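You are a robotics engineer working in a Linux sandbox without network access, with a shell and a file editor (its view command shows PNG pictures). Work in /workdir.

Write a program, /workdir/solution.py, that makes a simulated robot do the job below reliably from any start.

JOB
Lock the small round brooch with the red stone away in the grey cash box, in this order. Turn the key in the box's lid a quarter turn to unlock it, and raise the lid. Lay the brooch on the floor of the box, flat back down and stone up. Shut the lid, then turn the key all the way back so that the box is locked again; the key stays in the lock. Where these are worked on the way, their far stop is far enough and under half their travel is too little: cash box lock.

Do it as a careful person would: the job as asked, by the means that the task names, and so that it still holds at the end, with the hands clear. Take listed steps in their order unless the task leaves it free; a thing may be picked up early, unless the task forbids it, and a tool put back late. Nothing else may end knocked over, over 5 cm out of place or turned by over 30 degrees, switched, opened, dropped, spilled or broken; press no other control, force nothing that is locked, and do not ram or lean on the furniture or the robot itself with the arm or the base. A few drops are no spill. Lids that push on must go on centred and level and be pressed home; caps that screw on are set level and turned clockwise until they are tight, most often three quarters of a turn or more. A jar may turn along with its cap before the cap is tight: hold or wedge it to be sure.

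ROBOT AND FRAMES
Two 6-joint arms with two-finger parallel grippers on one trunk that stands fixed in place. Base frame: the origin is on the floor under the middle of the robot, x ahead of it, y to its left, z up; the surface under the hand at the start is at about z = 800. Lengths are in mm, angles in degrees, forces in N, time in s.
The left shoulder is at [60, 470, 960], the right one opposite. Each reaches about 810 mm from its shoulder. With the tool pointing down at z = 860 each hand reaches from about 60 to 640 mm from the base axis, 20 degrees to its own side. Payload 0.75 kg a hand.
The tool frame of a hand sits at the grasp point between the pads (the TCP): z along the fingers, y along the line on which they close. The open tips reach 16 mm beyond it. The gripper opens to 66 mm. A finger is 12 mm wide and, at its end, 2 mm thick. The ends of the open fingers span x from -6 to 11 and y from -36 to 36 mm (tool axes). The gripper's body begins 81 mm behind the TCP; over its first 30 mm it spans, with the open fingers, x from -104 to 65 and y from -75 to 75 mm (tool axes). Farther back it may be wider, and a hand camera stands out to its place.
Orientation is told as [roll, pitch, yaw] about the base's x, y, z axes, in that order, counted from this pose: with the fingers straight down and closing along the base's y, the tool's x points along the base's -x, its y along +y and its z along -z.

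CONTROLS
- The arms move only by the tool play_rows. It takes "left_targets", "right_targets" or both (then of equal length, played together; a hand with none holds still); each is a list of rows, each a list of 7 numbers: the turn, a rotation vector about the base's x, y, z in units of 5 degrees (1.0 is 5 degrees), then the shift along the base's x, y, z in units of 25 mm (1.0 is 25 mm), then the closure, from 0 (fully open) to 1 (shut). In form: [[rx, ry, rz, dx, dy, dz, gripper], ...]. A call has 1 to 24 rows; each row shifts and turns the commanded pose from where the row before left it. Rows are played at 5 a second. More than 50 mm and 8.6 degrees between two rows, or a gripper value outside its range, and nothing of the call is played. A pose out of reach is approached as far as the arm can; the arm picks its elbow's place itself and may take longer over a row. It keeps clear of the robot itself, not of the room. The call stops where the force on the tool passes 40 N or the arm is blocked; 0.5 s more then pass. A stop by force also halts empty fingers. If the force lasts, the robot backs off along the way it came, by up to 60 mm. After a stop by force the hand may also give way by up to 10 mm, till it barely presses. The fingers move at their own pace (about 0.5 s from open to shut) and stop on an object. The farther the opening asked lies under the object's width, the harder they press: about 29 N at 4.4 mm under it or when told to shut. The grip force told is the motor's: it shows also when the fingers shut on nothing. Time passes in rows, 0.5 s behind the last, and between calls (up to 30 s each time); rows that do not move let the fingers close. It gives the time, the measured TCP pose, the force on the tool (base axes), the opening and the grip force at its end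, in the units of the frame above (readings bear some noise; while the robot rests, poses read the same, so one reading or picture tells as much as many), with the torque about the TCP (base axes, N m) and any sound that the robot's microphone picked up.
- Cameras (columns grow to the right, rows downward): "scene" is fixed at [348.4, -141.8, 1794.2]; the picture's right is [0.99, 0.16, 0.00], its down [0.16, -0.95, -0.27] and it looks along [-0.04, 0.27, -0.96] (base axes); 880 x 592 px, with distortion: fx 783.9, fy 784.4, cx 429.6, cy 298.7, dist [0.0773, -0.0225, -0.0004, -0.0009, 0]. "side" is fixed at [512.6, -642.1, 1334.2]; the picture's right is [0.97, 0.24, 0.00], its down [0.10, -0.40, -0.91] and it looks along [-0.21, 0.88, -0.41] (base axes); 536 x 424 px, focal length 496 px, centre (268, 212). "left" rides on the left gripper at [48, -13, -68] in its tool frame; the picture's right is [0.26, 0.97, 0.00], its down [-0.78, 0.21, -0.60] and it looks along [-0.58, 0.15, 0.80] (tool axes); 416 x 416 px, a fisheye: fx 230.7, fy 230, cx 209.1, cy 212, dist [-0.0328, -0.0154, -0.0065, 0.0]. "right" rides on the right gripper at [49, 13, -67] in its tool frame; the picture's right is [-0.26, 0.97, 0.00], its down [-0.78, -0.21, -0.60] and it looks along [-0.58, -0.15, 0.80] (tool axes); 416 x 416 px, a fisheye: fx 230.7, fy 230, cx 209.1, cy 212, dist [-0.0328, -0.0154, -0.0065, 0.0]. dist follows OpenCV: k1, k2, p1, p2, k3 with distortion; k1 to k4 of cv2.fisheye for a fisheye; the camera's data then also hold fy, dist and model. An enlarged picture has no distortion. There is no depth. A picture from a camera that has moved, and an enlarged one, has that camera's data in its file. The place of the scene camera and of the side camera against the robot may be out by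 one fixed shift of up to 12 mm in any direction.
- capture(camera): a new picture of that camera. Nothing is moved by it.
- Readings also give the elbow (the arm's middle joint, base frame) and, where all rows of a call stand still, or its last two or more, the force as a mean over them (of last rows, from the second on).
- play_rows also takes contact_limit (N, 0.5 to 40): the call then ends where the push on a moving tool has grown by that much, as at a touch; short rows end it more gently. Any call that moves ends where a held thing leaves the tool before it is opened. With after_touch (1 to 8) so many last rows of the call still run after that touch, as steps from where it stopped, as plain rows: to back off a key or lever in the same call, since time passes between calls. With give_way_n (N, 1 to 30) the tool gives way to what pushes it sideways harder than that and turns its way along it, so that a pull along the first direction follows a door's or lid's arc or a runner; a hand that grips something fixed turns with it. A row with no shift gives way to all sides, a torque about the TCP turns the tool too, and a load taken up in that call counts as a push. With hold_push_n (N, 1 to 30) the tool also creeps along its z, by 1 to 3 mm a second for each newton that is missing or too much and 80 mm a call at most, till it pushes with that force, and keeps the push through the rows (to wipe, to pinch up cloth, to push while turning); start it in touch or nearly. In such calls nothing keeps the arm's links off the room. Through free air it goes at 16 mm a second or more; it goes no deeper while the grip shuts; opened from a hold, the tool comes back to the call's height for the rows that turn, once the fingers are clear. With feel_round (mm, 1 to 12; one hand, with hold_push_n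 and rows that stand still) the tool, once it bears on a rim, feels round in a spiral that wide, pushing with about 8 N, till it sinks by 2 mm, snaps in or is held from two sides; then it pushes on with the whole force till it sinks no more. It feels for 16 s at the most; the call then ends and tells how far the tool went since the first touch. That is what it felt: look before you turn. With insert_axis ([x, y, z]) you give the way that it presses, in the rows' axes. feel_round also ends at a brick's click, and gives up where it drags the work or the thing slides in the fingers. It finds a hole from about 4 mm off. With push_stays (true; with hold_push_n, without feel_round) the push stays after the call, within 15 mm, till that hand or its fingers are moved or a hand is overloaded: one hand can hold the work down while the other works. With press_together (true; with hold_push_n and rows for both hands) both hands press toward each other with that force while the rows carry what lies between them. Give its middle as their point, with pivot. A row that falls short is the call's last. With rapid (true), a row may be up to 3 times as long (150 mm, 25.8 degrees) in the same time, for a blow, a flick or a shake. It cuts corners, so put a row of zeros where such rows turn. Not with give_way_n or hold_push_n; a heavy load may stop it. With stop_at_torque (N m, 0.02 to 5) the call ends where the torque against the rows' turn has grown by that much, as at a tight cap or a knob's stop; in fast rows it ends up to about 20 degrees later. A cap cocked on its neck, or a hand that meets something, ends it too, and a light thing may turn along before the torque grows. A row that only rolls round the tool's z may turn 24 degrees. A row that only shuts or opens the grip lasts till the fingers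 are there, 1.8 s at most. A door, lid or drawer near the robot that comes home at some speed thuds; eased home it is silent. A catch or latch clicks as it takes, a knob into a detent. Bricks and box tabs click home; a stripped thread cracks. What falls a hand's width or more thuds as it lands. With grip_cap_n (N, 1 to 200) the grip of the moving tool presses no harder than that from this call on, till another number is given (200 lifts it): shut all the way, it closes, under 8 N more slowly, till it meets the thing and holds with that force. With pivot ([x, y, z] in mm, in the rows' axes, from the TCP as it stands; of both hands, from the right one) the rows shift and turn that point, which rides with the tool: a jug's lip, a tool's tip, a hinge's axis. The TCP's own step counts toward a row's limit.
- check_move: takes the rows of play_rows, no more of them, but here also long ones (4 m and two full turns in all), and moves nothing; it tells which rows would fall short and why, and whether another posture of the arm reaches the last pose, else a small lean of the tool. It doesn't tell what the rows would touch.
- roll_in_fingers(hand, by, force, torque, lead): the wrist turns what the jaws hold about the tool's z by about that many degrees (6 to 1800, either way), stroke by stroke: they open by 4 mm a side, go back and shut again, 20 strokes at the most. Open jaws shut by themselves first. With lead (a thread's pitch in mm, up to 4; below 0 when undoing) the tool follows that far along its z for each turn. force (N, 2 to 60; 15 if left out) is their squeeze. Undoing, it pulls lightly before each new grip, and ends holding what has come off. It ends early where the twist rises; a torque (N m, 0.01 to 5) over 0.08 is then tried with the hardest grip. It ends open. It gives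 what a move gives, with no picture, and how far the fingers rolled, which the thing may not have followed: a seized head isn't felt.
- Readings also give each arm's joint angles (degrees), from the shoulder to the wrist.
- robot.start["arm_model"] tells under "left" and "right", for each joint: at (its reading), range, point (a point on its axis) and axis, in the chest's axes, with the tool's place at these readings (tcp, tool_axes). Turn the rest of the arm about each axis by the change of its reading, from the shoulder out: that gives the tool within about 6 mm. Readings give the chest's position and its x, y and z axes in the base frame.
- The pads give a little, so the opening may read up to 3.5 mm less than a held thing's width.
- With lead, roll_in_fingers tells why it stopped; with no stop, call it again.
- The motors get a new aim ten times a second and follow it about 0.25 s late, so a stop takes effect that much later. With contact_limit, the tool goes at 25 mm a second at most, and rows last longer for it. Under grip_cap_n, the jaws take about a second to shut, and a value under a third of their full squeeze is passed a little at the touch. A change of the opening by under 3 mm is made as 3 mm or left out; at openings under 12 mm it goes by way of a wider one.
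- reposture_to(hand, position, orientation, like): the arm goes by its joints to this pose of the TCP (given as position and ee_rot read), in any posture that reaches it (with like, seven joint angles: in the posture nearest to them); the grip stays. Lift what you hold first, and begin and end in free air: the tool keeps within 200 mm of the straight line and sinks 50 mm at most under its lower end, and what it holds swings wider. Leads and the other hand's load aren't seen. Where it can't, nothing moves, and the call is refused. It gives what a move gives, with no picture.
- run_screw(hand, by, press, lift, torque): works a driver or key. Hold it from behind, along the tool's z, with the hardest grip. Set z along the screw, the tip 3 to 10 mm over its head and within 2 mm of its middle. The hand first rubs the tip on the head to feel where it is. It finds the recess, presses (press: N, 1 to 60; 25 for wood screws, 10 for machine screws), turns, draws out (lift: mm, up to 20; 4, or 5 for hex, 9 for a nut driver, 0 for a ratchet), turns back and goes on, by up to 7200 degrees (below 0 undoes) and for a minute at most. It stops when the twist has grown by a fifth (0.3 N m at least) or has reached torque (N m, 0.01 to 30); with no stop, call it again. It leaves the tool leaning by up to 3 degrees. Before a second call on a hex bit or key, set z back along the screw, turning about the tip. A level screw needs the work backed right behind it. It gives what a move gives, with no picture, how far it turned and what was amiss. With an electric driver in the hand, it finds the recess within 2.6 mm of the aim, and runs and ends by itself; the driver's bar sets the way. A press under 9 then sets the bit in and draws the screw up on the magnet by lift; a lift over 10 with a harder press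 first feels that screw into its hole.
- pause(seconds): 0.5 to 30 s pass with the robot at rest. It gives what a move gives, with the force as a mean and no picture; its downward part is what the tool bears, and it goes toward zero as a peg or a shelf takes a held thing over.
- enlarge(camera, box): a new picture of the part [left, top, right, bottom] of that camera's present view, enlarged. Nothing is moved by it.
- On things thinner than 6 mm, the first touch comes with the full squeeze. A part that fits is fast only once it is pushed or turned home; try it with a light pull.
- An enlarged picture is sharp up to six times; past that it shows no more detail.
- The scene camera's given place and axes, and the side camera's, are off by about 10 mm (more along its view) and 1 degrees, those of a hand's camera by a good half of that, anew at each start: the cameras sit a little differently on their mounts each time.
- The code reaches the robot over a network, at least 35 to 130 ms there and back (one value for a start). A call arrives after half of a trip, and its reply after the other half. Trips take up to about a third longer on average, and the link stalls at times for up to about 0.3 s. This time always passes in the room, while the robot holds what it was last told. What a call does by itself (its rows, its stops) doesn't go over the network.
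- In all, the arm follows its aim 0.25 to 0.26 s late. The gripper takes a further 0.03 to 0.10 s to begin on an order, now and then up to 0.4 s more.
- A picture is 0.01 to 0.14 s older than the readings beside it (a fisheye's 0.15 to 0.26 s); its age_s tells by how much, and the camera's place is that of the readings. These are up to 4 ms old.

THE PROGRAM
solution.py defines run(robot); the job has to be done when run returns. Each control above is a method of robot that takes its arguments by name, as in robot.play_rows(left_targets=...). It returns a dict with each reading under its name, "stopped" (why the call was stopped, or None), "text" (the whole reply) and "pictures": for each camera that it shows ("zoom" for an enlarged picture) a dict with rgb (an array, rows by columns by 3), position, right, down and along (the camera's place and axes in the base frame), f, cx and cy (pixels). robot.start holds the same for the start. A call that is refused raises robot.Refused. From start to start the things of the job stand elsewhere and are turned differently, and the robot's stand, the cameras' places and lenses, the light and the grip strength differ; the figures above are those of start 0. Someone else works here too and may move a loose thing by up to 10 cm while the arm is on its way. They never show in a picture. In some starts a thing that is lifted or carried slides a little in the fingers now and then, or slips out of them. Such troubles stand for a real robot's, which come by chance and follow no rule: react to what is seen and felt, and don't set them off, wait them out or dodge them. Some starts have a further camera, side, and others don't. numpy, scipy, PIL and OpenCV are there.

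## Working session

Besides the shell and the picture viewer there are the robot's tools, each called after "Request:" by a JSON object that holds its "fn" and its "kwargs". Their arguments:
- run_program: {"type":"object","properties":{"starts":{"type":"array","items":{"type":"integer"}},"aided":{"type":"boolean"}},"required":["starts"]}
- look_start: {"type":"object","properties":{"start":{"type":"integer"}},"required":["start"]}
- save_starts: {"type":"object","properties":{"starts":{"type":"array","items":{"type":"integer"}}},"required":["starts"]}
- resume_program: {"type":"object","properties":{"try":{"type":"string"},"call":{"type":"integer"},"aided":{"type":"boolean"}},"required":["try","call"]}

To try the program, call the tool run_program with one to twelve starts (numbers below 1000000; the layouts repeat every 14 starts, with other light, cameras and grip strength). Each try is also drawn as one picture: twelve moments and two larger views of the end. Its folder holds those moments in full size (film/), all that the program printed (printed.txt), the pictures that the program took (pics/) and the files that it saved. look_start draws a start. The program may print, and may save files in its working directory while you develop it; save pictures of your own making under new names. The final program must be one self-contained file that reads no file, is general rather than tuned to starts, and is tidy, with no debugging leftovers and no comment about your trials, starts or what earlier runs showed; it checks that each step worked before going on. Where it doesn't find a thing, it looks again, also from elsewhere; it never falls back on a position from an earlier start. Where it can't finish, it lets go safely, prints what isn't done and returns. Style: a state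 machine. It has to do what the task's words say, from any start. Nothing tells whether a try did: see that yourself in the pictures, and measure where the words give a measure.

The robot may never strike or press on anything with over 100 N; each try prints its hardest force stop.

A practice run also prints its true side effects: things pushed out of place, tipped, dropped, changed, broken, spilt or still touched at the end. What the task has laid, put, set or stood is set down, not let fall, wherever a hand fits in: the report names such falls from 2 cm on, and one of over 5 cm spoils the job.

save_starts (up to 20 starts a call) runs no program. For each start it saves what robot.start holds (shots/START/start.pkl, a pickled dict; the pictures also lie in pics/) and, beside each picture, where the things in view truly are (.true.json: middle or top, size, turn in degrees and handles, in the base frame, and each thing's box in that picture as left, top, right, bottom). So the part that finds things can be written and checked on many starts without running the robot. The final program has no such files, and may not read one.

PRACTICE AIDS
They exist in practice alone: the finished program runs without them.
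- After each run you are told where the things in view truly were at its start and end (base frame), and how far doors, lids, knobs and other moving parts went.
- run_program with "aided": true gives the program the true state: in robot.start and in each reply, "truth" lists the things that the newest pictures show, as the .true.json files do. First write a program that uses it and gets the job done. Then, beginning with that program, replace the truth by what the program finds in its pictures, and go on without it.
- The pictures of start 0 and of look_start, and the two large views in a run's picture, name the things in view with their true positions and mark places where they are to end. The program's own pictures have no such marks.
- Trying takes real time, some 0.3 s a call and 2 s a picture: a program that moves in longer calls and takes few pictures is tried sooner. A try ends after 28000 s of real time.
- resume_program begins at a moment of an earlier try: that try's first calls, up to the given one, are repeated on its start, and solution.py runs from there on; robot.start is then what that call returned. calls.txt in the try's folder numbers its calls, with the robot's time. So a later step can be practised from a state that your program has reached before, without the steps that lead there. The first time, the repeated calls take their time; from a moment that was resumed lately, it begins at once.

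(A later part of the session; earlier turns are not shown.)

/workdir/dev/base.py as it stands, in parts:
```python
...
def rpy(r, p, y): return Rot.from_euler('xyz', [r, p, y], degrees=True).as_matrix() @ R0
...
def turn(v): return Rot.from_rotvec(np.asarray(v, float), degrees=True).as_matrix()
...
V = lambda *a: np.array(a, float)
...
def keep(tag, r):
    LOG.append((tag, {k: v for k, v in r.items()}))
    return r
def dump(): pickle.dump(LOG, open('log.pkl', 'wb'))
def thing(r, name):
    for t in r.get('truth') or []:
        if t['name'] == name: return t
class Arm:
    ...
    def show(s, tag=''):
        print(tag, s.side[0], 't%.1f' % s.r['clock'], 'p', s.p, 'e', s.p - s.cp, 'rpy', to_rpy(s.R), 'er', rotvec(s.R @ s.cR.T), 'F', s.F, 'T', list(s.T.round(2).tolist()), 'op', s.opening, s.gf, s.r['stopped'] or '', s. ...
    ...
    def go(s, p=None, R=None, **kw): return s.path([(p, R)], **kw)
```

Request:
{"fn": "run_program", "kwargs": {"starts": [0], "aided": true}}

```text
start 0: the program ran to its end; ended at 14 s after 16 calls; force stops 0; side effects: none; picture: runs/002_start0/film.png
truly, at the start (base frame, mm): cash box lock middle [445.0, 53.0, 877.0], turned to -0.0 degrees (shut 0.0, open 90.0); cash box lid middle [498.0, 53.0, 878.0], turned to -0.0 degrees (shut 0.0, open 100.0); brooch middle [339.0, 138.0, 806.0], turned 132.0 degrees; cash box key middle [445.0, 53.0, 901.0], turned 90.0 degrees; moisture meter switch middle [400.0, 326.0, 833.0], slid to 0.0 (shut 0.0, open 22.0); moisture meter middle [419.0, 285.0, 812.0], turned -70.0 degrees; stuffed envelope middle [400.0, -217.0, 812.0], turned -90.0 degrees; stuffed envelope middle [400.0, -217.0, 804.0], turned -90.0 degrees; cash box middle [500.0, 53.0, 830.0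], turned -90.0 degrees
truly, at the end (base frame, mm): cash box lock middle [445.0, 53.0, 877.0], turned to -0.0 degrees (shut 0.0, open 90.0); cash box lid middle [498.0, 53.0, 878.0], turned to -0.0 degrees (shut 0.0, open 100.0); brooch middle [339.0, 138.0, 806.0], turned 132.0 degrees; cash box key middle [445.0, 53.0, 901.0], turned 90.0 degrees; cash box middle [500.0, 53.0, 830.0], turned -90.0 degrees; moisture meter middle [419.0, 285.0, 812.0], turned -70.0 degrees; moisture meter switch middle [400.0, 326.0, 833.0], slid to 0.0 (shut 0.0, open 22.0); stuffed envelope middle [400.0, -217.0, 812.0], turned -90.0 degrees; stuffed envelope middle [400.0, -217.0, 804.0], turned -90.0 degrees; stored box middle [680.0, 433.0, 950.0], turned 90.0 degrees
truly, parts that move: cash box lock turns from 0 (shut) to 90 (open) degrees: -0 at the start, -0 to -0 on the way, -0 at the end; cash box lid turns from 0 (shut) to 100 (open) degrees: -0 at the start, -0 to -0 on the way, -0 at the end; moisture meter switch slides from 0 (shut) to 22 (open) mm: 0 at the start, 0 to 0 on the way, 0 at the end
3 -9.7  6.3] T [0.35, 0.29, -0.04] op 66.0 0.1  
taken dict_keys(['stopped', 'text', 'taken', 'truth', 'pictures'])
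1.58 times; it has an f, cx and cy of its own {'position': array([ 453.8,    5.9, 1014.9]), 'right': array([-1. , -0.3, -0. ]), 'down': array([-0.2,  0.8,  0.6]), 'along': array([-0.2,  0.6, -0.8]), 'f': 364.3, 'cx': 210.4, 'cy': 217.2, 'age_s': 0.212, 'rgb': (416, 416, 3)}
 l t14.3 p [442.1  55.2 948.3] e [-2.9  2.2 -1.7] rpy [ 0.  -1.7 90. ] er [ 1.7 -0.   0. ] F [-18.4  20.1  -5.9] T [-0.08, -0.23, 0.05] op 0.0 22.9  
{'stopped': None, 'text': 'left hand would fall short: row 1 (row 1: the arm is stretched; short by 88.0 mm and 0.0 degrees; no clear posture reaches the last pose from here)', 'left hand would fall short': 'row 1 (row 1: the arm is stretched; short by 88.0 mm and 0.0 degrees; no clear posture reaches the last pose from here)', 'truth': [{'name': 'cash box lock', 'centre': [445.0, 53.0, 877.0], 'handles': [[445.0, 53.0, 904.0]], 'moves': 'turns', 'axis': [0.0, 0.0, -1.0], 'pivot': [445.0, 53.0, 885.0], 'now': -0.0, 'shut_open': [0.0, 90.0]}, {'name': 'cash box lid', 'centre': [498.0, 53.0, 878.0], 'handles': [[408.0, 53.0, 865.0]], 'moves': 'turns', 'axis': [0.0, 1.0, 0.0], 'pivot': [587.0, 53.0, 861.0], 'now': -0.0, 'shut_open': [0.0, 100.0]}, {'name': 'brooch', 'centre': [339.0, 138.0, 806.0], 'size': [44.0, 42.0, 13.0], 'yaw': 132.0, 'tilt': 0, 'foot_top_z': [800.0, 813.0]}, {'name': 'cash box key', 'centre': [445.0, 53.0, 901.0], 'size': [24.0, 4.0, 32.0], 'yaw': 90.0, 'tilt': 0, 'foot_top_z': [885.0, 917.0]}, {'name': 'cash box', 'centre': [500.0, 53.0, 830.0], 'size': [250.0, 170.0, 60.0], 'yaw': -90.0, 'tilt': 0, 'foot_top_z': [800.0, 860.0]}, {'name': 'moisture meter', 'centre': [419.0, 285.0, 812.0], 'size': [136.0, 40.0, 24.0], 'yaw': -70.0, 'tilt': 0, 'foot_top_z': [800.0, 824.0]}, {'name': 'moisture meter switch', 'centre': [400.0, 326.0, 833.0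], 'handles': [[400.0, 326.0, 836.0]], 'moves': 'slides', 'axis': [0.34, -0.94, 0.0], 'now': 0.0, 'shut_open': [0.0, 22.0]}, {'name': 'stuffed envelope', 'centre': [400.0, -217.0, 812.0], 'size': [220.0, 110.0, 8.0], 'yaw': -90.0, 'tilt': 0, 'foot_top_z': [808.0, 816.0]}, {'name': 'stuffed envelope', 'centre': [400.0, -217.0, 804.0], 'size': [220.0, 110.0, 8.0], 'yaw': -90.0, 'tilt': 0, 'foot_top_z': [800.0, 808.0]}, {'name': 'stored box', 'centre': [680.0, 433.0, 950.0], 'size': [220.0, 160.0, 100.0], 'yaw': 90.0, 'tilt': 0, 'foot_top_z': [900.0, 1000.0]}], 'pictures': {}}
```

```bash
cd /workdir && ls -R runs/002_start0; sed -n '2,$p' runs/002_start0/printed.txt | cut -c1-400 | head -50; cat runs/002_start0/calls.txt | cut -c1-200
```

```text
runs/002_start0:
calls.txt
film
film.png
log.pkl
pics
printed.txt
solution.py

runs/002_start0/film:
00_0s.png
01_0s.png
02_6s.png
03_6s.png
04_6s.png
05_6s.png
06_11s.png
07_11s.png
08_11s.png
09_11s.png
10_14s.png
11_14s.png

runs/002_start0/pics:
000_left.json
000_left.png
000_right.json
000_right.png
000_scene.json
000_scene.png
000_side.json
000_side.png
001_zoom.json
001_zoom.png
006_left.json
006_left.png
009_left.json
009_left.png
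013_left.json
013_left.png
014_zoom.json
014_zoom.png
015_side.json
015_side.png
017_zoom.json
017_zoom.png
3.53 times; it has an f, cx and cy of its own {'position': array([ 512.6, -642.1, 1334.2]), 'right': array([1. , 0.2, 0. ]), 'down': array([ 0.1, -0.4, -0.9]), 'along': array([-0.2,  0.9, -0.4]), 'f': 1753.2, 'cx': 66.6, 'cy': -98.9, 'age_s': 0.114, 'rgb': (424, 536, 3)}
clock: 3.0
left_position: [302.6, 185.0, 1137.5]
left_ee_rot: [0.5, 0.3, -0.1]
left_wrist_force: [-1.4, 2.8, -2.7]
left_wrist_torque: [-0.04, -0.09, -0.04]
left_opening: 66.0
left_grasp_force: 0.0
left_joint angles: [49.6, 5.6, 0.0, 68.0, -0.1, 107.0, 49.5]
left_elbow: [117.1, 403.1, 1252.9]
right_position: [250.3, -350.0, 1106.1]
right_ee_rot: [0.2, 0.3, 0.1]
right_wrist_force: [7.4, 6.5, 7.8]
right_wrist_torque: [-0.26, 0.23, -0.06]
right_opening: 66.0
right_grasp_force: 0.0
right_joint angles: [31.9, -24.6, 0.0, 105.3, 0.3, 99.5, 31.8]
right_elbow: [-0.0, -507.0, 1258.0]
right joints allow a turn about the tool's z of: [140.0, -200.0]
chest position: [0.0, -0.1, 960.0]
chest axes: [[1.0, 0.0, 0.0], [0.0, 1.0, 0.0], [0.0, 0.0, 1.0]]
dict_keys(['stopped', 'text', 'clock', 'left_position', 'left_ee_rot', 'left_wrist_force', 'left_wrist_torque', 'left_opening', 'left_grasp_force', 'left_joint angles', 'left_elbow', 'right_position', 'right_ee_rot', 'right_wrist_force', 'right_wrist_torque', 'right_opening', 'right_grasp_force', 'right_joint angles', 'right_elbow', "right joints allow a turn about the tool's z of", 'chest positio
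 r t3.0 p [ 250.3 -350.  1106.1] e [0.3 0.  6.1] rpy [0.2 0.3 0.1] er [0.2 0.3 0.1] F [7.4 6.5 7.8] T [-0.26, 0.23, -0.06] op 66.0 0.0  
 l t4.6 p [ 375.9  154.1 1050.7] e [-4.1  4.1  0.7] rpy [0.4 0.3 0. ] er [ 0.4  0.3 -0. ] F [-14.   13.2  -7.1] T [0.38, 0.27, 0.05] op 66.0 0.0  
[45.  18.   0.  67.4  0.  95.  45. ]
 l t5.9 p [ 376.7  153.4 1051. ] e [-3.3  3.4  1. ] rpy [ 0.3  0.2 -0. ] er [ 0.3  0.2 -0. ] F [-14.2  12.4  -6. ] T [0.37, 0.24, 0.07] op 66.0 0.0  
 l t7.7 p [437.7  64.  976.8] e [-2.3  4.  -3.2] rpy [ 0.6 -5.7 44.4] er [ 0.9 -0.1 -0.5] F [-20.   23.6  -9.8] T [-0.38, -0.17, -0.09] op 66.0 0.1  
[ 49.1  48.2   0.   30.3  -5.7 102.4  92.3]
 l t9.1 p [439.   62.8 977.9] e [-1.   2.8 -2.1] rpy [ 0.2 -5.7 44.8] er [ 0.6 -0.4 -0.2] F [-21.4  24.8  -9.1] T [-0.26, -0.45, -0.02] op 66.0 0.2  
 l t11.0 p [442.3  54.7 950.8] e [-2.7  1.7  0.8] rpy [-0.1 -1.5 89.7] er [ 1.5 -0.1 -0.3] F [ 6.1 -6.6  7. ] T [0.44, 0.22, 0.01] op 66.0 0.1  
[ 47.8  51.8   0.   28.4  -1.1 100.9 137.2]
 l t12.4 p [442.4  54.7 947.8] e [-2.6  1.7 -2.2] rpy [ 0.  -1.6 89.8] er [ 1.6 -0.  -0.2] F [ 7.3 -9.7  6.3] T [0.35, 0.29, -0.04] op 66.0 0.1  
taken dict_keys(['stopped', 'text', 'taken', 'truth', 'pictures'])
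1.58 times; it has an f, cx and cy of its own {'position': array([ 453.8,    5.9, 1014.9]), 'right': array([-1. , -0.3, -0. ]), 'down': array([-0.2,  0.8,  0.6]), 'along': array([-0.2,  0.6, -0.8]), 'f': 364.3, 'cx': 210.4, 'cy': 217.2, 'age_s': 0.212, 'rgb': (416, 416, 3)}
 l t14.3 p [442.1  55.2 948.3] e [-2.9  2.2 -1.7] rpy [ 0.  -1.7 90. ] er [ 1.7 -0.   0. ] F [-18.4  20.1  -5.9] T [-0.08, -0.23, 0.05] op 0.0 22.9  
{'stopped': None, 'text': 'left hand would fall short: row 1 (row 1: the arm is stretched; short by 88.0 mm and 0.0 degrees; no clear posture reaches the last pose from here)', 'left hand would fall short': 'row 1 (row 1: the arm is stretched; short by 88.0 mm and 0.0 degrees; no clear posture reaches the last pose from here)', 'truth': [{'name': 'cash box lock', 'centre': [445.0, 53.0, 877.0], 'h
1 0.1 s enlarge
2 3.0 s play_rows
3 4.6 s play_rows
4 5.9 s play_rows
5 6.0 s capture
6 7.7 s play_rows
7 9.1 s play_rows
8 9.2 s capture
9 11.0 s play_rows
10 12.4 s play_rows
11 12.4 s capture
12 12.5 s enlarge
13 12.5 s capture
14 14.3 s play_rows
15 14.3 s enlarge
16 14.4 s check_move
```

```bash
cd /workdir && cat > dev/mont.py <<'E'
import sys
from PIL import Image, ImageDraw
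# usage: mont.py out cols height files...
out,cols,h=sys.argv[1],int(sys.argv[2]),int(sys.argv[3])
ims=[]
for f in sys.argv[4:]:
    im=Image.open(f).convert('RGB'); im=im.resize((int(im.width*h/im.height),h),Image.LANCZOS)
    ImageDraw.Draw(im).text((3,3),'/'.join([f.split('/')[1] if f.startswith('runs') else '',f.split('/')[-1][:-4]]),fill='yellow'); ims.append(im)
w=max(i.width for i in ims); rows=(len(ims)+cols-1)//cols
W=Image.new('RGB',(w*cols,h*rows))
for i,im in enumerate(ims): W.paste(im,((i%cols)*w,(i//cols)*h))
W.save(out)
E
python3 dev/mont.py dev/m.png 3 424 runs/002_start0/pics/{001_zoom,006_left,009_left,013_left,014_zoom,015_side,017_zoom}.png runs/002_start0/film/11*
```

```text
(no output)
```

View /workdir/dev/m.png

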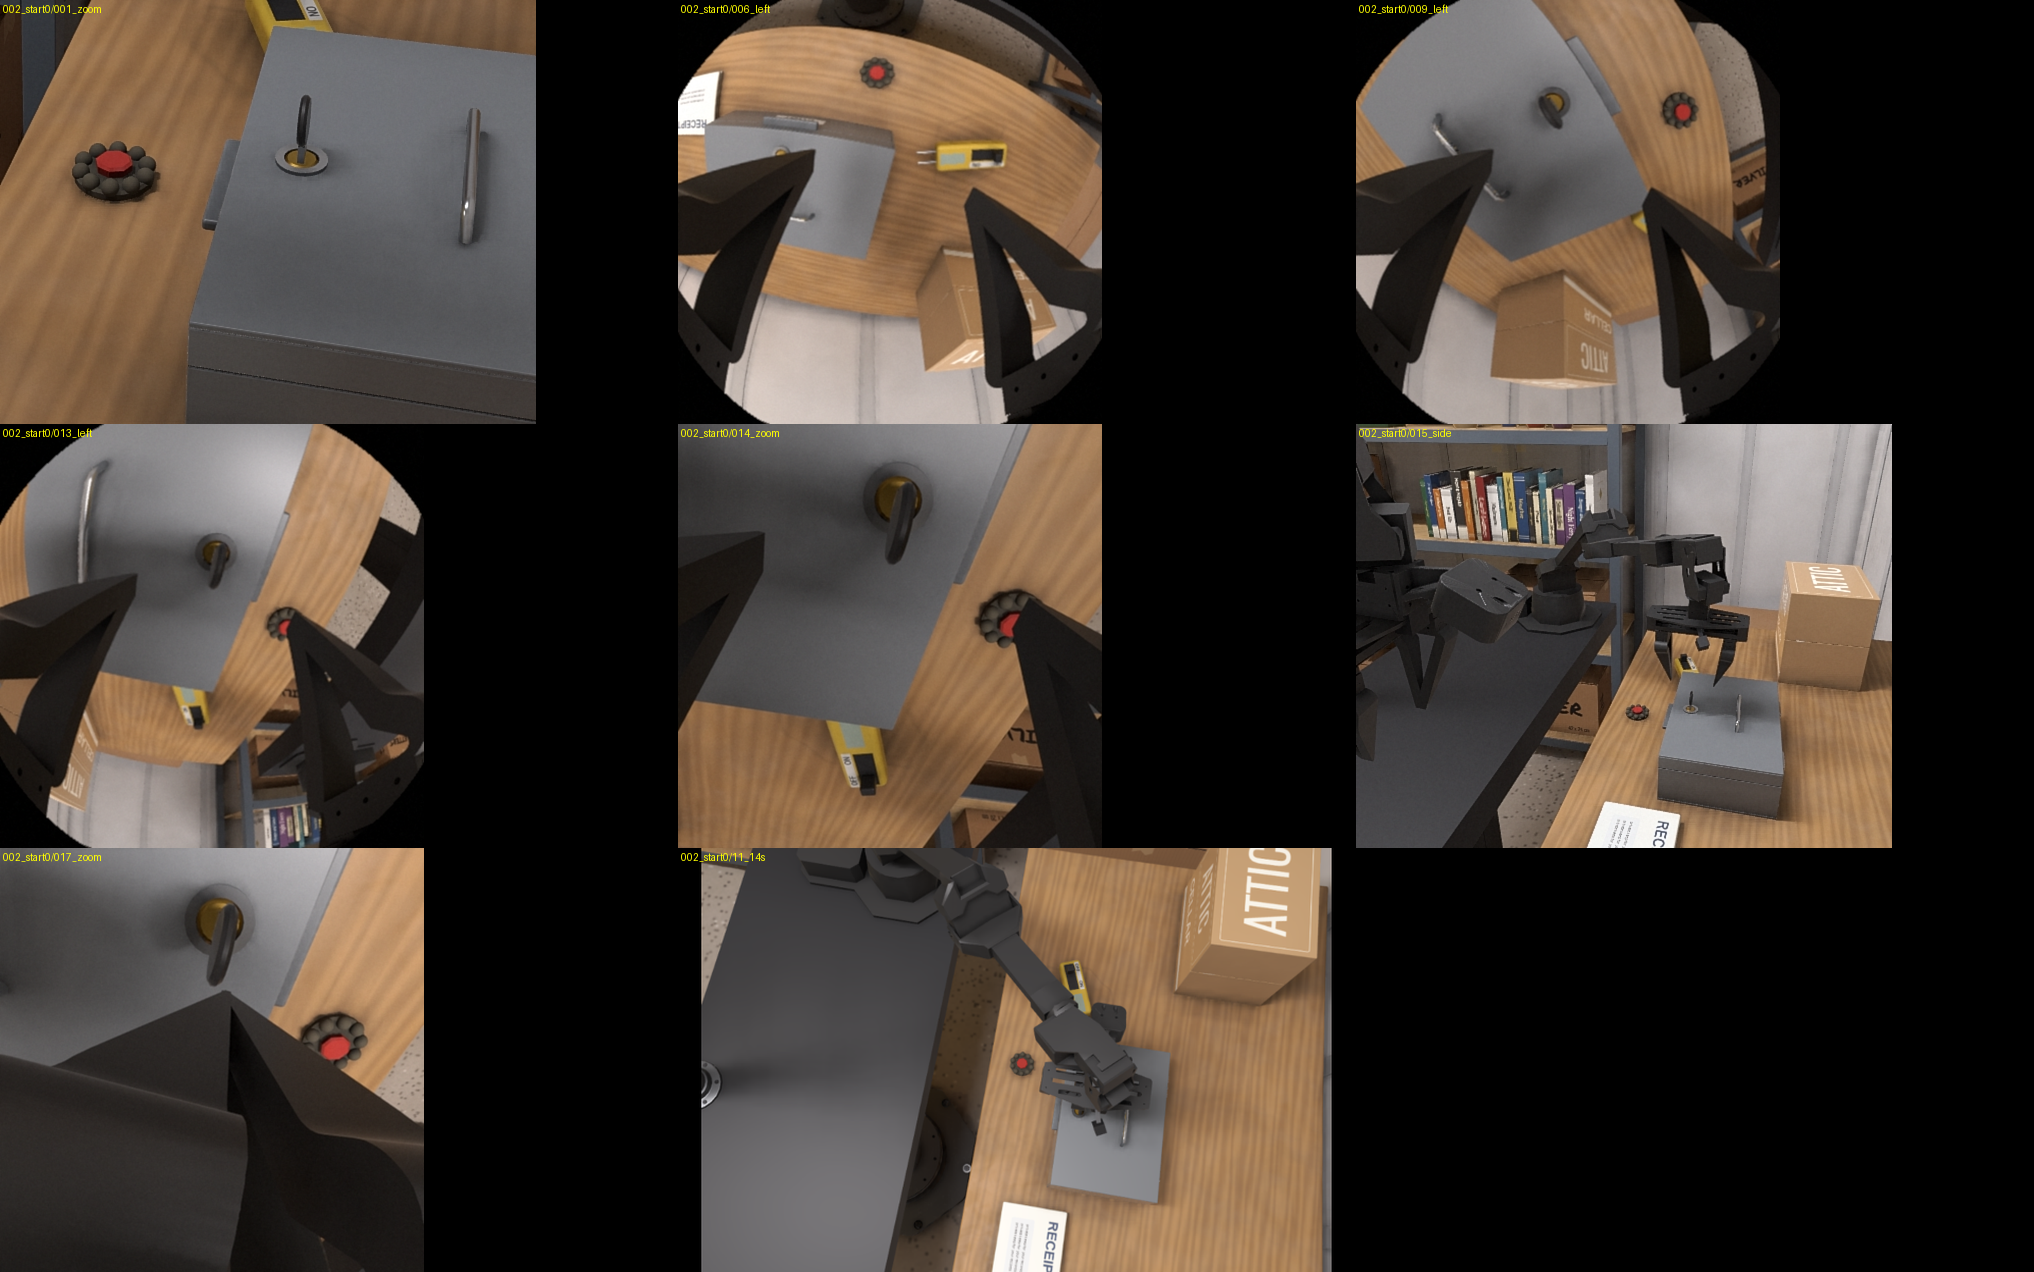

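```bash
cd /workdir && cat >> dev/base.py <<'E'
def tr(r):
    o = []
    for n in ('cash box lock', 'cash box lid'):
        t = thing(r, n); o.append((n[9:], t and t['now']))
    for n in ('cash box key', 'cash box', 'brooch'):
        t = thing(r, n); o.append((n[-3:], t and (t['centre'], t['yaw'], t['tilt'])))
    print('     T', *o)
E
cat > dev/e2.py <<'E'
def run(robot):
    L = Arm(robot, 'left'); Rr = Arm(robot, 'right')
    Rr.go(V(150, -480, 1150), rpy(0, 0, 0))
    L.go(V(440, 60, 980), rpy(0, -5, 90), g=0.5); L.show()
    L.go(V(445, 53, 940), rpy(0, -5, 90), tail=2); L.show()
    keep('c', robot.capture(camera='left'))
    L.go(V(445, 53, 914), step=8, tail=2); L.show(); tr(L.r)
    keep('c', robot.capture(camera='left'))
    keep('z', robot.enlarge(camera='side', box=[265, 220, 385, 340]))
    L.go(g=1, tail=2); L.show(); tr(L.r)
    keep('c', robot.capture(camera='left'))
    for y in (75, 60, 45, 30, 15, 0, -5, -10):
        L.go(R=rpy(0, -5, y), ang=5); L.show(); tr(L.r)
    print(L.r['text'])
    L.go(R=rpy(0, -5, 0), ang=5); L.show(); tr(L.r)
    keep('z', robot.enlarge(camera='side', box=[265, 220, 385, 340]))
    H = V(587, 53, 861); p0 = L.cp.copy()
    for a in (4, 8, 12, 16):
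        L.go(H + turn([0, a, 0]) @ (p0 - H), rpy(0, -5 - a / 2, 0), step=5); L.show(); tr(L.r)
    keep('z', robot.enlarge(camera='side', box=[265, 200, 445, 400]))
    L.go(g=0.7, tail=3); L.show(); tr(L.r); print(L.r['text'][-300:])
    L.go(tail=10); L.show(); tr(L.r)
    keep('z', robot.enlarge(camera='side', box=[265, 200, 445, 400]))
    dump()
E
cat dev/base.py dev/e2.py > solution.py
```

```text
(no output)
```

Request:
{"fn": "run_program", "kwargs": {"starts": [0], "aided": true}}

```text
start 0: the program ran to its end; ended at 30 s after 27 calls; force stops 1, the hardest at 40 N; side effects: cash key tipped; cash key was pushed out of place; cash key came off; picture: runs/003_start0/film.png
truly, at the start (base frame, mm): cash box lock middle [445.0, 53.0, 877.0], turned to -0.0 degrees (shut 0.0, open 90.0); cash box lid middle [498.0, 53.0, 878.0], turned to -0.0 degrees (shut 0.0, open 100.0); brooch middle [339.0, 138.0, 806.0], turned 132.0 degrees; cash box key middle [445.0, 53.0, 901.0], turned 90.0 degrees; moisture meter switch middle [400.0, 326.0, 833.0], slid to 0.0 (shut 0.0, open 22.0); moisture meter middle [419.0, 285.0, 812.0], turned -70.0 degrees; stuffed envelope middle [400.0, -217.0, 812.0], turned -90.0 degrees; stuffed envelope middle [400.0, -217.0, 804.0], turned -90.0 degrees; cash box middle [500.0, 53.0, 830.0], turned -90.0 degrees
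truly, at the end (base frame, mm): cash box lock middle [426.0, 66.0, 877.0], turned to 75.0 degrees (shut 0.0, open 90.0); cash box lid middle [479.0, 62.0, 878.0], turned to -0.0 degrees (shut 0.0, open 100.0); brooch middle [339.0, 138.0, 806.0], turned 132.0 degrees; cash box key middle [483.0, 106.0, 885.0], turned 110.0 degrees; cash box middle [481.0, 62.0, 830.0], turned -94.0 degrees; moisture meter middle [419.0, 285.0, 812.0], turned -70.0 degrees; moisture meter switch middle [400.0, 326.0, 833.0], slid to 0.0 (shut 0.0, open 22.0); stuffed envelope middle [400.0, -217.0, 812.0], turned -90.0 degrees; stored box middle [680.0, 433.0, 950.0], turned 90.0 degrees; stored box middle [680.0, 433.0, 850.0], turned -90.0 degrees
truly, parts that move: cash box lock turns from 0 (shut) to 90 (open) degrees: -0 at the start, -0 to 75.1 on the way, 75 at the end; cash box lid turns from 0 (shut) to 100 (open) degrees: -0 at the start, -0 to -0 on the way, -0 at the end; moisture meter switch slides from 0 (shut) to 22 (open) mm: 0 at the start, 0 to 0 on the way, 0 at the end
1, the hardest at 40 N
 l t21.3 p [439.8  64.3 899. ] e [ 2.5  0.3 -0.8] rpy [-0.4 -3.2  0.1] er [-0.4  1.8  0.1] F [ 8.2 -8.  -0.1] T [-0.41, -0.27, -0.02] op 0.8 29.2  
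     T ('lock', 75.0) ('lid', -0.0) ('key', ([426.0, 69.0, 901.0], 1.0, 1)) ('box', ([481.0, 62.0, 830.0], -94.0, 0)) ('och', ([339.0, 138.0, 806.0], 132.0, 0))
 l t22.5 p [439.8  65.8 899.6] e [ -0.6   1.8 -10.5] rpy [ 0.8 -3.9  0. ] er [0.8 3.1 0.1] F [-1.   2.3  0. ] T [-0.26, -0.06, -0.03] op 0.8 28.5  
     T ('lock', 75.0) ('lid', -0.0) ('key', ([426.0, 71.0, 901.0], 0.0, 2)) ('box', ([481.0, 62.0, 830.0], -94.0, 0)) ('och', ([339.0, 138.0, 806.0], 132.0, 0))
 l t23.6 p [442.5  66.8 902.5] e [ -1.7   2.8 -17.8] rpy [ 1.6 -5.4 -0.1] er [1.6 3.6 0.1] F [ 4.6 -4.1 -0.8] T [-0.07, 0.04, -0.01] op 0.8 28.9  
     T ('lock', 75.0) ('lid', -0.0) ('key', ([429.0, 72.0, 903.0], 0.0, 3)) ('box', ([481.0, 62.0, 830.0], -94.0, 0)) ('och', ([339.0, 138.0, 806.0], 132.0, 0))
 l t24.8 p [447.9  65.9 914.1] e [ -0.7   1.9 -16. ] rpy [ 1.2 -7.6 -0.2] er [ 1.2  3.4 -0. ] F [ 17.1 -18.4  -0.3] T [0.26, 0.39, 0.03] op 0.8 29.1  
     T ('lock', 75.0) ('lid', -0.0) ('key', ([435.0, 71.0, 914.0], 0.0, 4)) ('box', ([481.0, 62.0, 830.0], -94.0, 0)) ('och', ([339.0, 138.0, 806.0], 132.0, 0))
 l t25.9 p [453.5  65.6 922.4] e [ -0.3   1.6 -17.2] rpy [ 1.4 -9.4 -0.3] er [ 1.4  3.6 -0. ] F [-1.1  2.1 -8.4] T [-0.34, -0.14, -0.05] op 0.8 29.1  
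     T ('lock', 75.0) ('lid', -0.0) ('key', ([440.0, 71.0, 922.0], 0.0, 6)) ('box', ([481.0, 62.0, 830.0], -94.0, 0)) ('och', ([339.0, 138.0, 806.0], 132.0, 0))
 l t27.5 p [453.3  65.6 923.2] e [ -0.5   1.6 -16.4] rpy [ 1.4 -9.6 -0.4] er [ 1.4  3.4 -0.1] F [ 8.8 -9.2 -3. ] T [0.16, 0.13, 0.05] op 19.8 0.1  
     T ('lock', 75.0) ('lid', -0.0) ('key', ([483.0, 106.0, 885.0], 110.0, 90)) ('box', ([481.0, 62.0, 830.0], -94.0, 0)) ('och', ([339.0, 138.0, 806.0], 132.0, 0))
ht_joint angles: [-11.6, -45.1, 0.0, 106.3, 1.5, 119.0, -10.9]
right_elbow: [-106.9, -436.0, 1213.9]
left joints allow a turn about the tool's z of: [220.0, -120.0]
chest position: [0.0, -0.1, 960.0]
chest axes: [[1.0, 0.0, 0.0], [0.0, 1.0, 0.0], [0.0, 0.0, 1.0]]
stops so far: 1, the hardest at 40 N
 l t30.3 p [453.7  65.2 924.6] e [ -0.1   1.2 -15. ] rpy [ 1.3 -9.7 -0.4] er [ 1.3  3.3 -0.1] F [ 8.8 -9.8 -2.3] T [0.1, 0.12, -0.02] op 19.8 0.0  
     T ('lock', 75.0) ('lid', -0.0) ('key', ([483.0, 106.0, 885.0], 110.0, 90)) ('box', ([481.0, 62.0, 830.0], -94.0, 0)) ('och', ([339.0, 138.0, 806.0], 132.0, 0))
```

```bash
cd /workdir && cut -c1-170 runs/003_start0/printed.txt | grep -v '^left_\|^right_\|^chest' | head -28;  python3 dev/mont.py dev/m.png 4 350 $(ls runs/003_start0/pics/*.png | tail -n +5)
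```

```text
 l t7.2 p [431.4  66.9 987.1] e [-8.6  6.9  7.1] rpy [-0.3 -5.8 85.9] er [ 0.8 -0.3 -4.1] F [-12.4  13.9  -3.5] T [-0.38, -0.22, -0.11] op 33.0 0.1  
 l t8.5 p [436.2  62.6 923.9] e [ -8.8   9.6 -16.1] rpy [ 1.4 -7.8 85.9] er [ 2.8  1.3 -3.9] F [ 26.9 -30.1   3.6] T [0.42, 0.23, 0.01] op 33.0 0.1  
 l t10.3 p [435.6  63.3 900. ] e [ -9.4  10.3 -14. ] rpy [ 1.3 -7.7 86. ] er [ 2.7  1.2 -3.9] F [ 26.2 -30.1   2.5] T [0.44, 0.23, 0.03] op 33.0 0.2  
     T ('lock', 0.0) ('lid', -0.0) ('key', ([445.0, 53.0, 901.0], 90.0, 0)) ('box', ([500.0, 53.0, 830.0], -90.0, 0)) ('och', ([339.0, 138.0, 806.0], 132.0, 0))
STOP stopped in row 1 (left hand): the force on the tool passed its limit at 40 N (the readings are from after the stop); the commanded pose is now the measured one
 l t11.3 p [437.3  64.  899.8] e [0. 0. 0.] rpy [ 1.1 -7.6 86.3] er [0. 0. 0.] F [ 22.  -25.2  10.3] T [0.26, 0.41, 0.02] op 1.0 29.1 stopped in row 1 (left hand): the fo
     T ('lock', 3.1) ('lid', -0.0) ('key', ([439.0, 54.0, 901.0], 87.0, 0)) ('box', ([494.0, 54.0, 830.0], -90.0, 0)) ('och', ([339.0, 138.0, 806.0], 132.0, 0))
 l t12.6 p [439.9  64.3 899.5] e [ 2.6  0.3 -0.3] rpy [-0.1 -5.2 75.6] er [ 0.2 -0.1  0.6] F [ 24.  -26.2   8.1] T [0.47, 0.17, 0.13] op 1.0 29.2  
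     T ('lock', 13.6) ('lid', -0.0) ('key', ([439.0, 54.0, 901.0], 76.0, 0)) ('box', ([494.0, 54.0, 830.0], -90.0, 0)) ('och', ([339.0, 138.0, 806.0], 132.0, 0))
 l t14.0 p [441.   64.9 899.3] e [ 3.7  0.9 -0.5] rpy [ 0.  -4.6 60.9] er [-0.3  0.2  0.9] F [ 20.4 -21.6   4.8] T [0.17, 0.19, 0.15] op 1.0 29.1  
     T ('lock', 27.3) ('lid', -0.0) ('key', ([436.0, 56.0, 901.0], 62.0, 0)) ('box', ([491.0, 55.0, 830.0], -91.0, 0)) ('och', ([339.0, 138.0, 806.0], 132.0, 0))
 l t15.1 p [441.4  64.8 899.3] e [ 4.1  0.8 -0.5] rpy [ 0.2 -4.5 45.9] er [-0.2  0.5  0.9] F [ 15.4 -15.6   3. ] T [0.26, -0.21, 0.15] op 1.0 29.2  
     T ('lock', 41.1) ('lid', -0.0) ('key', ([433.0, 58.0, 901.0], 47.0, 0)) ('box', ([488.0, 57.0, 830.0], -92.0, 0)) ('och', ([339.0, 138.0, 806.0], 132.0, 0))
 l t16.5 p [440.8  64.4 899.2] e [ 3.5  0.4 -0.6] rpy [ 0.3 -4.1 30.6] er [-0.2  0.9  0.6] F [ 11.2 -10.7   0.5] T [-0.09, -0.59, 0.08] op 1.0 28.9  
     T ('lock', 55.2) ('lid', -0.0) ('key', ([430.0, 61.0, 901.0], 32.0, 0)) ('box', ([485.0, 58.0, 830.0], -93.0, 0)) ('och', ([339.0, 138.0, 806.0], 132.0, 0))
 l t17.6 p [440.3  63.2 899.3] e [ 3.  -0.8 -0.5] rpy [-0.  -3.8 15.7] er [-0.3  1.2  0.7] F [ 21.8 -25.5   6.6] T [0.52, -0.11, 0.13] op 1.0 28.8  
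     T ('lock', 68.7) ('lid', -0.0) ('key', ([428.0, 64.0, 901.0], 18.0, 0)) ('box', ([482.0, 60.0, 830.0], -94.0, 0)) ('och', ([339.0, 138.0, 806.0], 132.0, 0))
 l t18.8 p [439.9  63.4 899. ] e [ 2.6 -0.6 -0.8] rpy [-0.1 -3.3  0.4] er [-0.1  1.7  0.4] F [ 23.2 -23.6   6.5] T [0.33, 0.2, 0.05] op 1.0 28.6  
     T ('lock', 75.1) ('lid', -0.0) ('key', ([427.0, 68.0, 901.0], 2.0, 1)) ('box', ([481.0, 61.0, 830.0], -94.0, 0)) ('och', ([339.0, 138.0, 806.0], 132.0, 0))
 l t19.6 p [439.8  63.3 899. ] e [ 2.5 -0.7 -0.8] rpy [ 0.1 -3.2 -4.5] er [0.2 1.8 0.5] F [ 17.8 -19.    4.1] T [0.34, 0.15, 0.07] op 0.8 29.4  
     T ('lock', 75.1) ('lid', -0.0) ('key', ([426.0, 69.0, 901.0], -3.0, 1)) ('box', ([481.0, 62.0, 830.0], -94.0, 0)) ('och', ([339.0, 138.0, 806.0], 132.0, 0))
 l t20.3 p [440.   62.8 899. ] e [ 2.7 -1.2 -0.8] rpy [-0.2 -3.4 -9.6] er [0.1 1.6 0.4] F [ 22.4 -24.2   5.8] T [0.41, 0.24, 0.09] op 0.8 29.0  
     T ('lock', 75.1) ('lid', -0.0) ('key', ([427.0, 70.0, 901.0], -9.0, 1)) ('box', ([481.0, 62.0, 830.0], -94.0, 0)) ('och', ([339.0, 138.0, 806.0], 132.0, 0))
clock: 20.3
left joints allow a turn about the tool's z of: [210.0, -130.0]
stops so far: 1, the hardest at 40 N
 l t21.3 p [439.8  64.3 899. ] e [ 2.5  0.3 -0.8] rpy [-0.4 -3.2  0.1] er [-0.4  1.8  0.1] F [ 8.2 -8.  -0.1] T [-0.41, -0.27, -0.02] op 0.8 29.2  
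     T ('lock', 75.0) ('lid', -0.0) ('key', ([426.0, 69.0, 901.0], 1.0, 1)) ('box', ([481.0, 62.0, 830.0], -94.0, 0)) ('och', ([339.0, 138.0, 806.0], 132.0, 0))
```

View /workdir/dev/m.png

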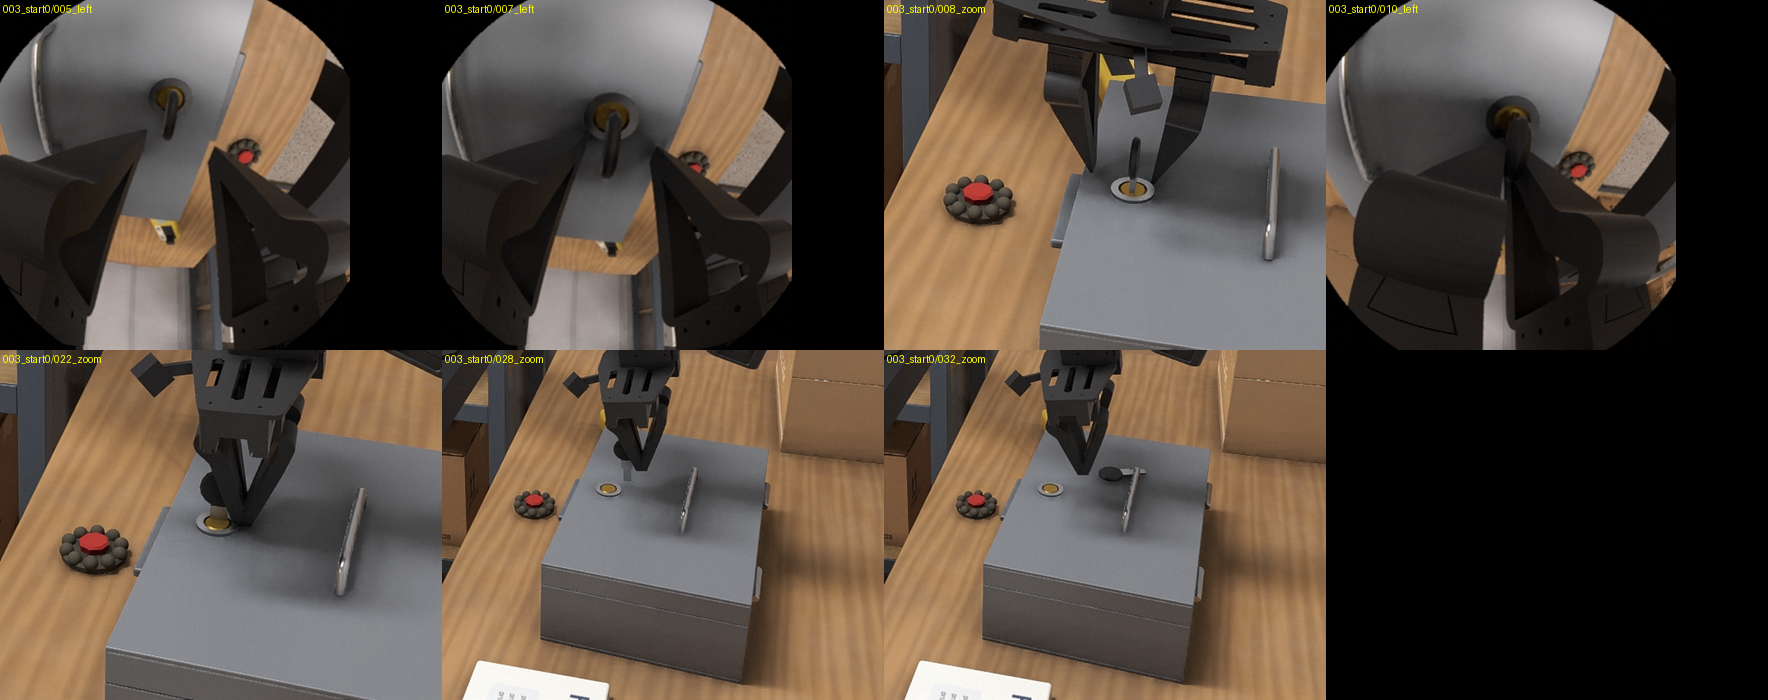

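```bash
cd /workdir && cat > dev/e3.py <<'E'
def run(robot):
    L = Arm(robot, 'left'); Rr = Arm(robot, 'right')
    keep('fr', robot.capture(camera='right'))
    keep('frz', robot.enlarge(camera='right', box=[100, 80, 316, 296]))
    Rr.go(V(250, -480, 1150), rpy(0, 0, 0))
    keep('sz', robot.enlarge(camera='scene', box=[440, 250, 700, 510]))
    keep('sz', robot.enlarge(camera='scene', box=[480, 325, 620, 425]))
    keep('sz', robot.enlarge(camera='side', box=[300, 250, 390, 320]))
    L.go(V(330, 120, 1000), rpy(0, 0, 0)); L.show()
    keep('c', robot.capture(camera='left'))
    keep('z', robot.enlarge(camera='left', box=[100, 80, 316, 296]))
    keep('z', robot.enlarge(camera='left', box=[0, 0, 416, 416]))
    L.go(V(380, 70, 880), rpy(0, -20, 0), tail=2); L.show()
    keep('c', robot.capture(camera='left'))
    keep('z', robot.enlarge(camera='left', box=[100, 80, 316, 296]))
    L.go(V(380, 70, 960), rpy(0, -10, 0), tail=2); L.show()
    L.go(V(430, 60, 945), rpy(0, -10, 0), tail=2); L.show()
    keep('c', robot.capture(camera='left'))
    keep('z', robot.enlarge(camera='left', box=[160, 80, 276, 196]))
    dump()
E
cat dev/base.py dev/e3.py > solution.py; python3 -c "
import pickle
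L=pickle.load(open('runs/003_start0/log.pkl','rb'))
for t,r in L[:3]:
    print(t,r['text'],[(x['name'],x.get('box')) for x in r['truth']], {k:v for k,v in list(r['pictures'].values())[0].items() if k!='rgb'})
"
```

```text
c taken [('cash box lock', None), ('cash box lid', None), ('brooch', None), ('cash box key', None), ('cash box', None), ('moisture meter', None), ('moisture meter switch', None), ('stuffed envelope', None), ('stuffed envelope', None), ('stored box', None), ('stored box', None)] {'position': array([445.6,   6.3, 984.9]), 'right': array([-0.9818, -0.1894, -0.0108]), 'down': array([-0.1425,  0.6989,  0.7008]), 'along': array([-0.1251,  0.6896, -0.7133]), 'f': 230.7, 'cx': 209.1, 'cy': 212.0, 'fy': 230.0, 'dist': array([-0.0328, -0.0154, -0.0065,  0.    ]), 'model': 'fisheye', 'age_s': 0.23}
c taken [('cash box lock', None), ('cash box lid', None), ('brooch', None), ('cash box key', None), ('cash box', None), ('moisture meter', None), ('moisture meter switch', None), ('stuffed envelope', None), ('stuffed envelope', None), ('stored box', None), ('stored box', None)] {'position': array([444.7,   7.2, 961.2]), 'right': array([-0.9816, -0.1905, -0.0119]), 'down': array([-0.1443,  0.6998,  0.6996]), 'along': array([-0.125 ,  0.6884, -0.7144]), 'f': 230.7, 'cx': 209.1, 'cy': 212.0, 'fy': 230.0, 'dist': array([-0.0328, -0.0154, -0.0065,  0.    ]), 'model': 'fisheye', 'age_s': 0.237}
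z 3.53 times; it has an f, cx and cy of its own [('cash box lock', None), ('cash box lid', None), ('brooch', None), ('cash box key', None), ('cash box', None), ('moisture meter', None), ('moisture meter switch', None), ('stuffed envelope', None), ('stuffed envelope', None), ('stored box', None), ('stored box', None)] {'position': array([ 512.6, -642.1, 1334.2]), 'right': array([0.9718, 0.2356, 0.    ]), 'down': array([ 0.0977, -0.4028, -0.91  ]), 'along': array([-0.2144,  0.8844, -0.4145]), 'f': 1753.2, 'cx': 66.6, 'cy': -28.3, 'age_s': 0.116}
```

Request:
{"fn": "run_program", "kwargs": {"starts": [0], "aided": true}}

```text
start 0: the program ran to its end; ended at 12 s after 17 calls; force stops 0; side effects: none; picture: runs/004_start0/film.png
truly, at the start (base frame, mm): cash box lock middle [445.0, 53.0, 877.0], turned to -0.0 degrees (shut 0.0, open 90.0); cash box lid middle [498.0, 53.0, 878.0], turned to -0.0 degrees (shut 0.0, open 100.0); brooch middle [339.0, 138.0, 806.0], turned 132.0 degrees; cash box key middle [445.0, 53.0, 901.0], turned 90.0 degrees; moisture meter switch middle [400.0, 326.0, 833.0], slid to 0.0 (shut 0.0, open 22.0); moisture meter middle [419.0, 285.0, 812.0], turned -70.0 degrees; stuffed envelope middle [400.0, -217.0, 812.0], turned -90.0 degrees; stuffed envelope middle [400.0, -217.0, 804.0], turned -90.0 degrees; cash box middle [500.0, 53.0, 830.0], turned -90.0 degrees
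truly, at the end (base frame, mm): cash box lock middle [445.0, 53.0, 877.0], turned to -0.0 degrees (shut 0.0, open 90.0); cash box lid middle [498.0, 53.0, 878.0], turned to -0.0 degrees (shut 0.0, open 100.0); brooch middle [339.0, 138.0, 806.0], turned 132.0 degrees; cash box key middle [445.0, 53.0, 901.0], turned 90.0 degrees; cash box middle [500.0, 53.0, 830.0], turned -90.0 degrees; moisture meter middle [419.0, 285.0, 812.0], turned -70.0 degrees; moisture meter switch middle [400.0, 326.0, 833.0], slid to 0.0 (shut 0.0, open 22.0); stuffed envelope middle [400.0, -217.0, 812.0], turned -90.0 degrees; stuffed envelope middle [400.0, -217.0, 804.0], turned -90.0 degrees; stored box middle [680.0, 433.0, 950.0], turned 90.0 degrees
truly, parts that move: cash box lock turns from 0 (shut) to 90 (open) degrees: -0 at the start, -0 to -0 on the way, -0 at the end; cash box lid turns from 0 (shut) to 100 (open) degrees: -0 at the start, -0 to -0 on the way, -0 at the end; moisture meter switch slides from 0 (shut) to 22 (open) mm: 0 at the start, 0 to 0 on the way, 0 at the end
 l t6.2 p [ 329.4  123.  1006.6] e [-0.6  3.   6.6] rpy [-0.5 -0.5  0. ] er [-0.5 -0.5 -0. ] F [ 2.5 -2.   7.6] T [0.41, 0.14, -0.05] op 66.0 0.1  
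 l t8.6 p [378.3  72.9 885. ] e [-1.7  2.9  5. ] rpy [ -0.6 -20.   -0.1] er [-0.6  0.  -0.3] F [ 2.9 -3.5  6.4] T [0.35, 0.28, 0.16] op 66.0 0.1  
 l t10.4 p [375.6  73.5 951.9] e [-4.4  3.5 -8.1] rpy [ 0.7 -9.5 -0.5] er [ 0.7  0.5 -0.4] F [-9.  10.5 -7.6] T [-0.33, -0.38, -0.05] op 66.0 0.1  
 l t12.0 p [426.   63.4 944.1] e [-4.   3.4 -0.9] rpy [ -0.1 -10.   -0.3] er [-0.1  0.  -0.3] F [-17.1  20.2  -6.2] T [-0.29, -0.38, -0.04] op 66.0 0.1
```

```bash
cd /workdir && python3 dev/mont.py dev/m.png 3 416 $(ls runs/004_start0/pics/*.png | tail -n +5)
```

```text
(no output)
```

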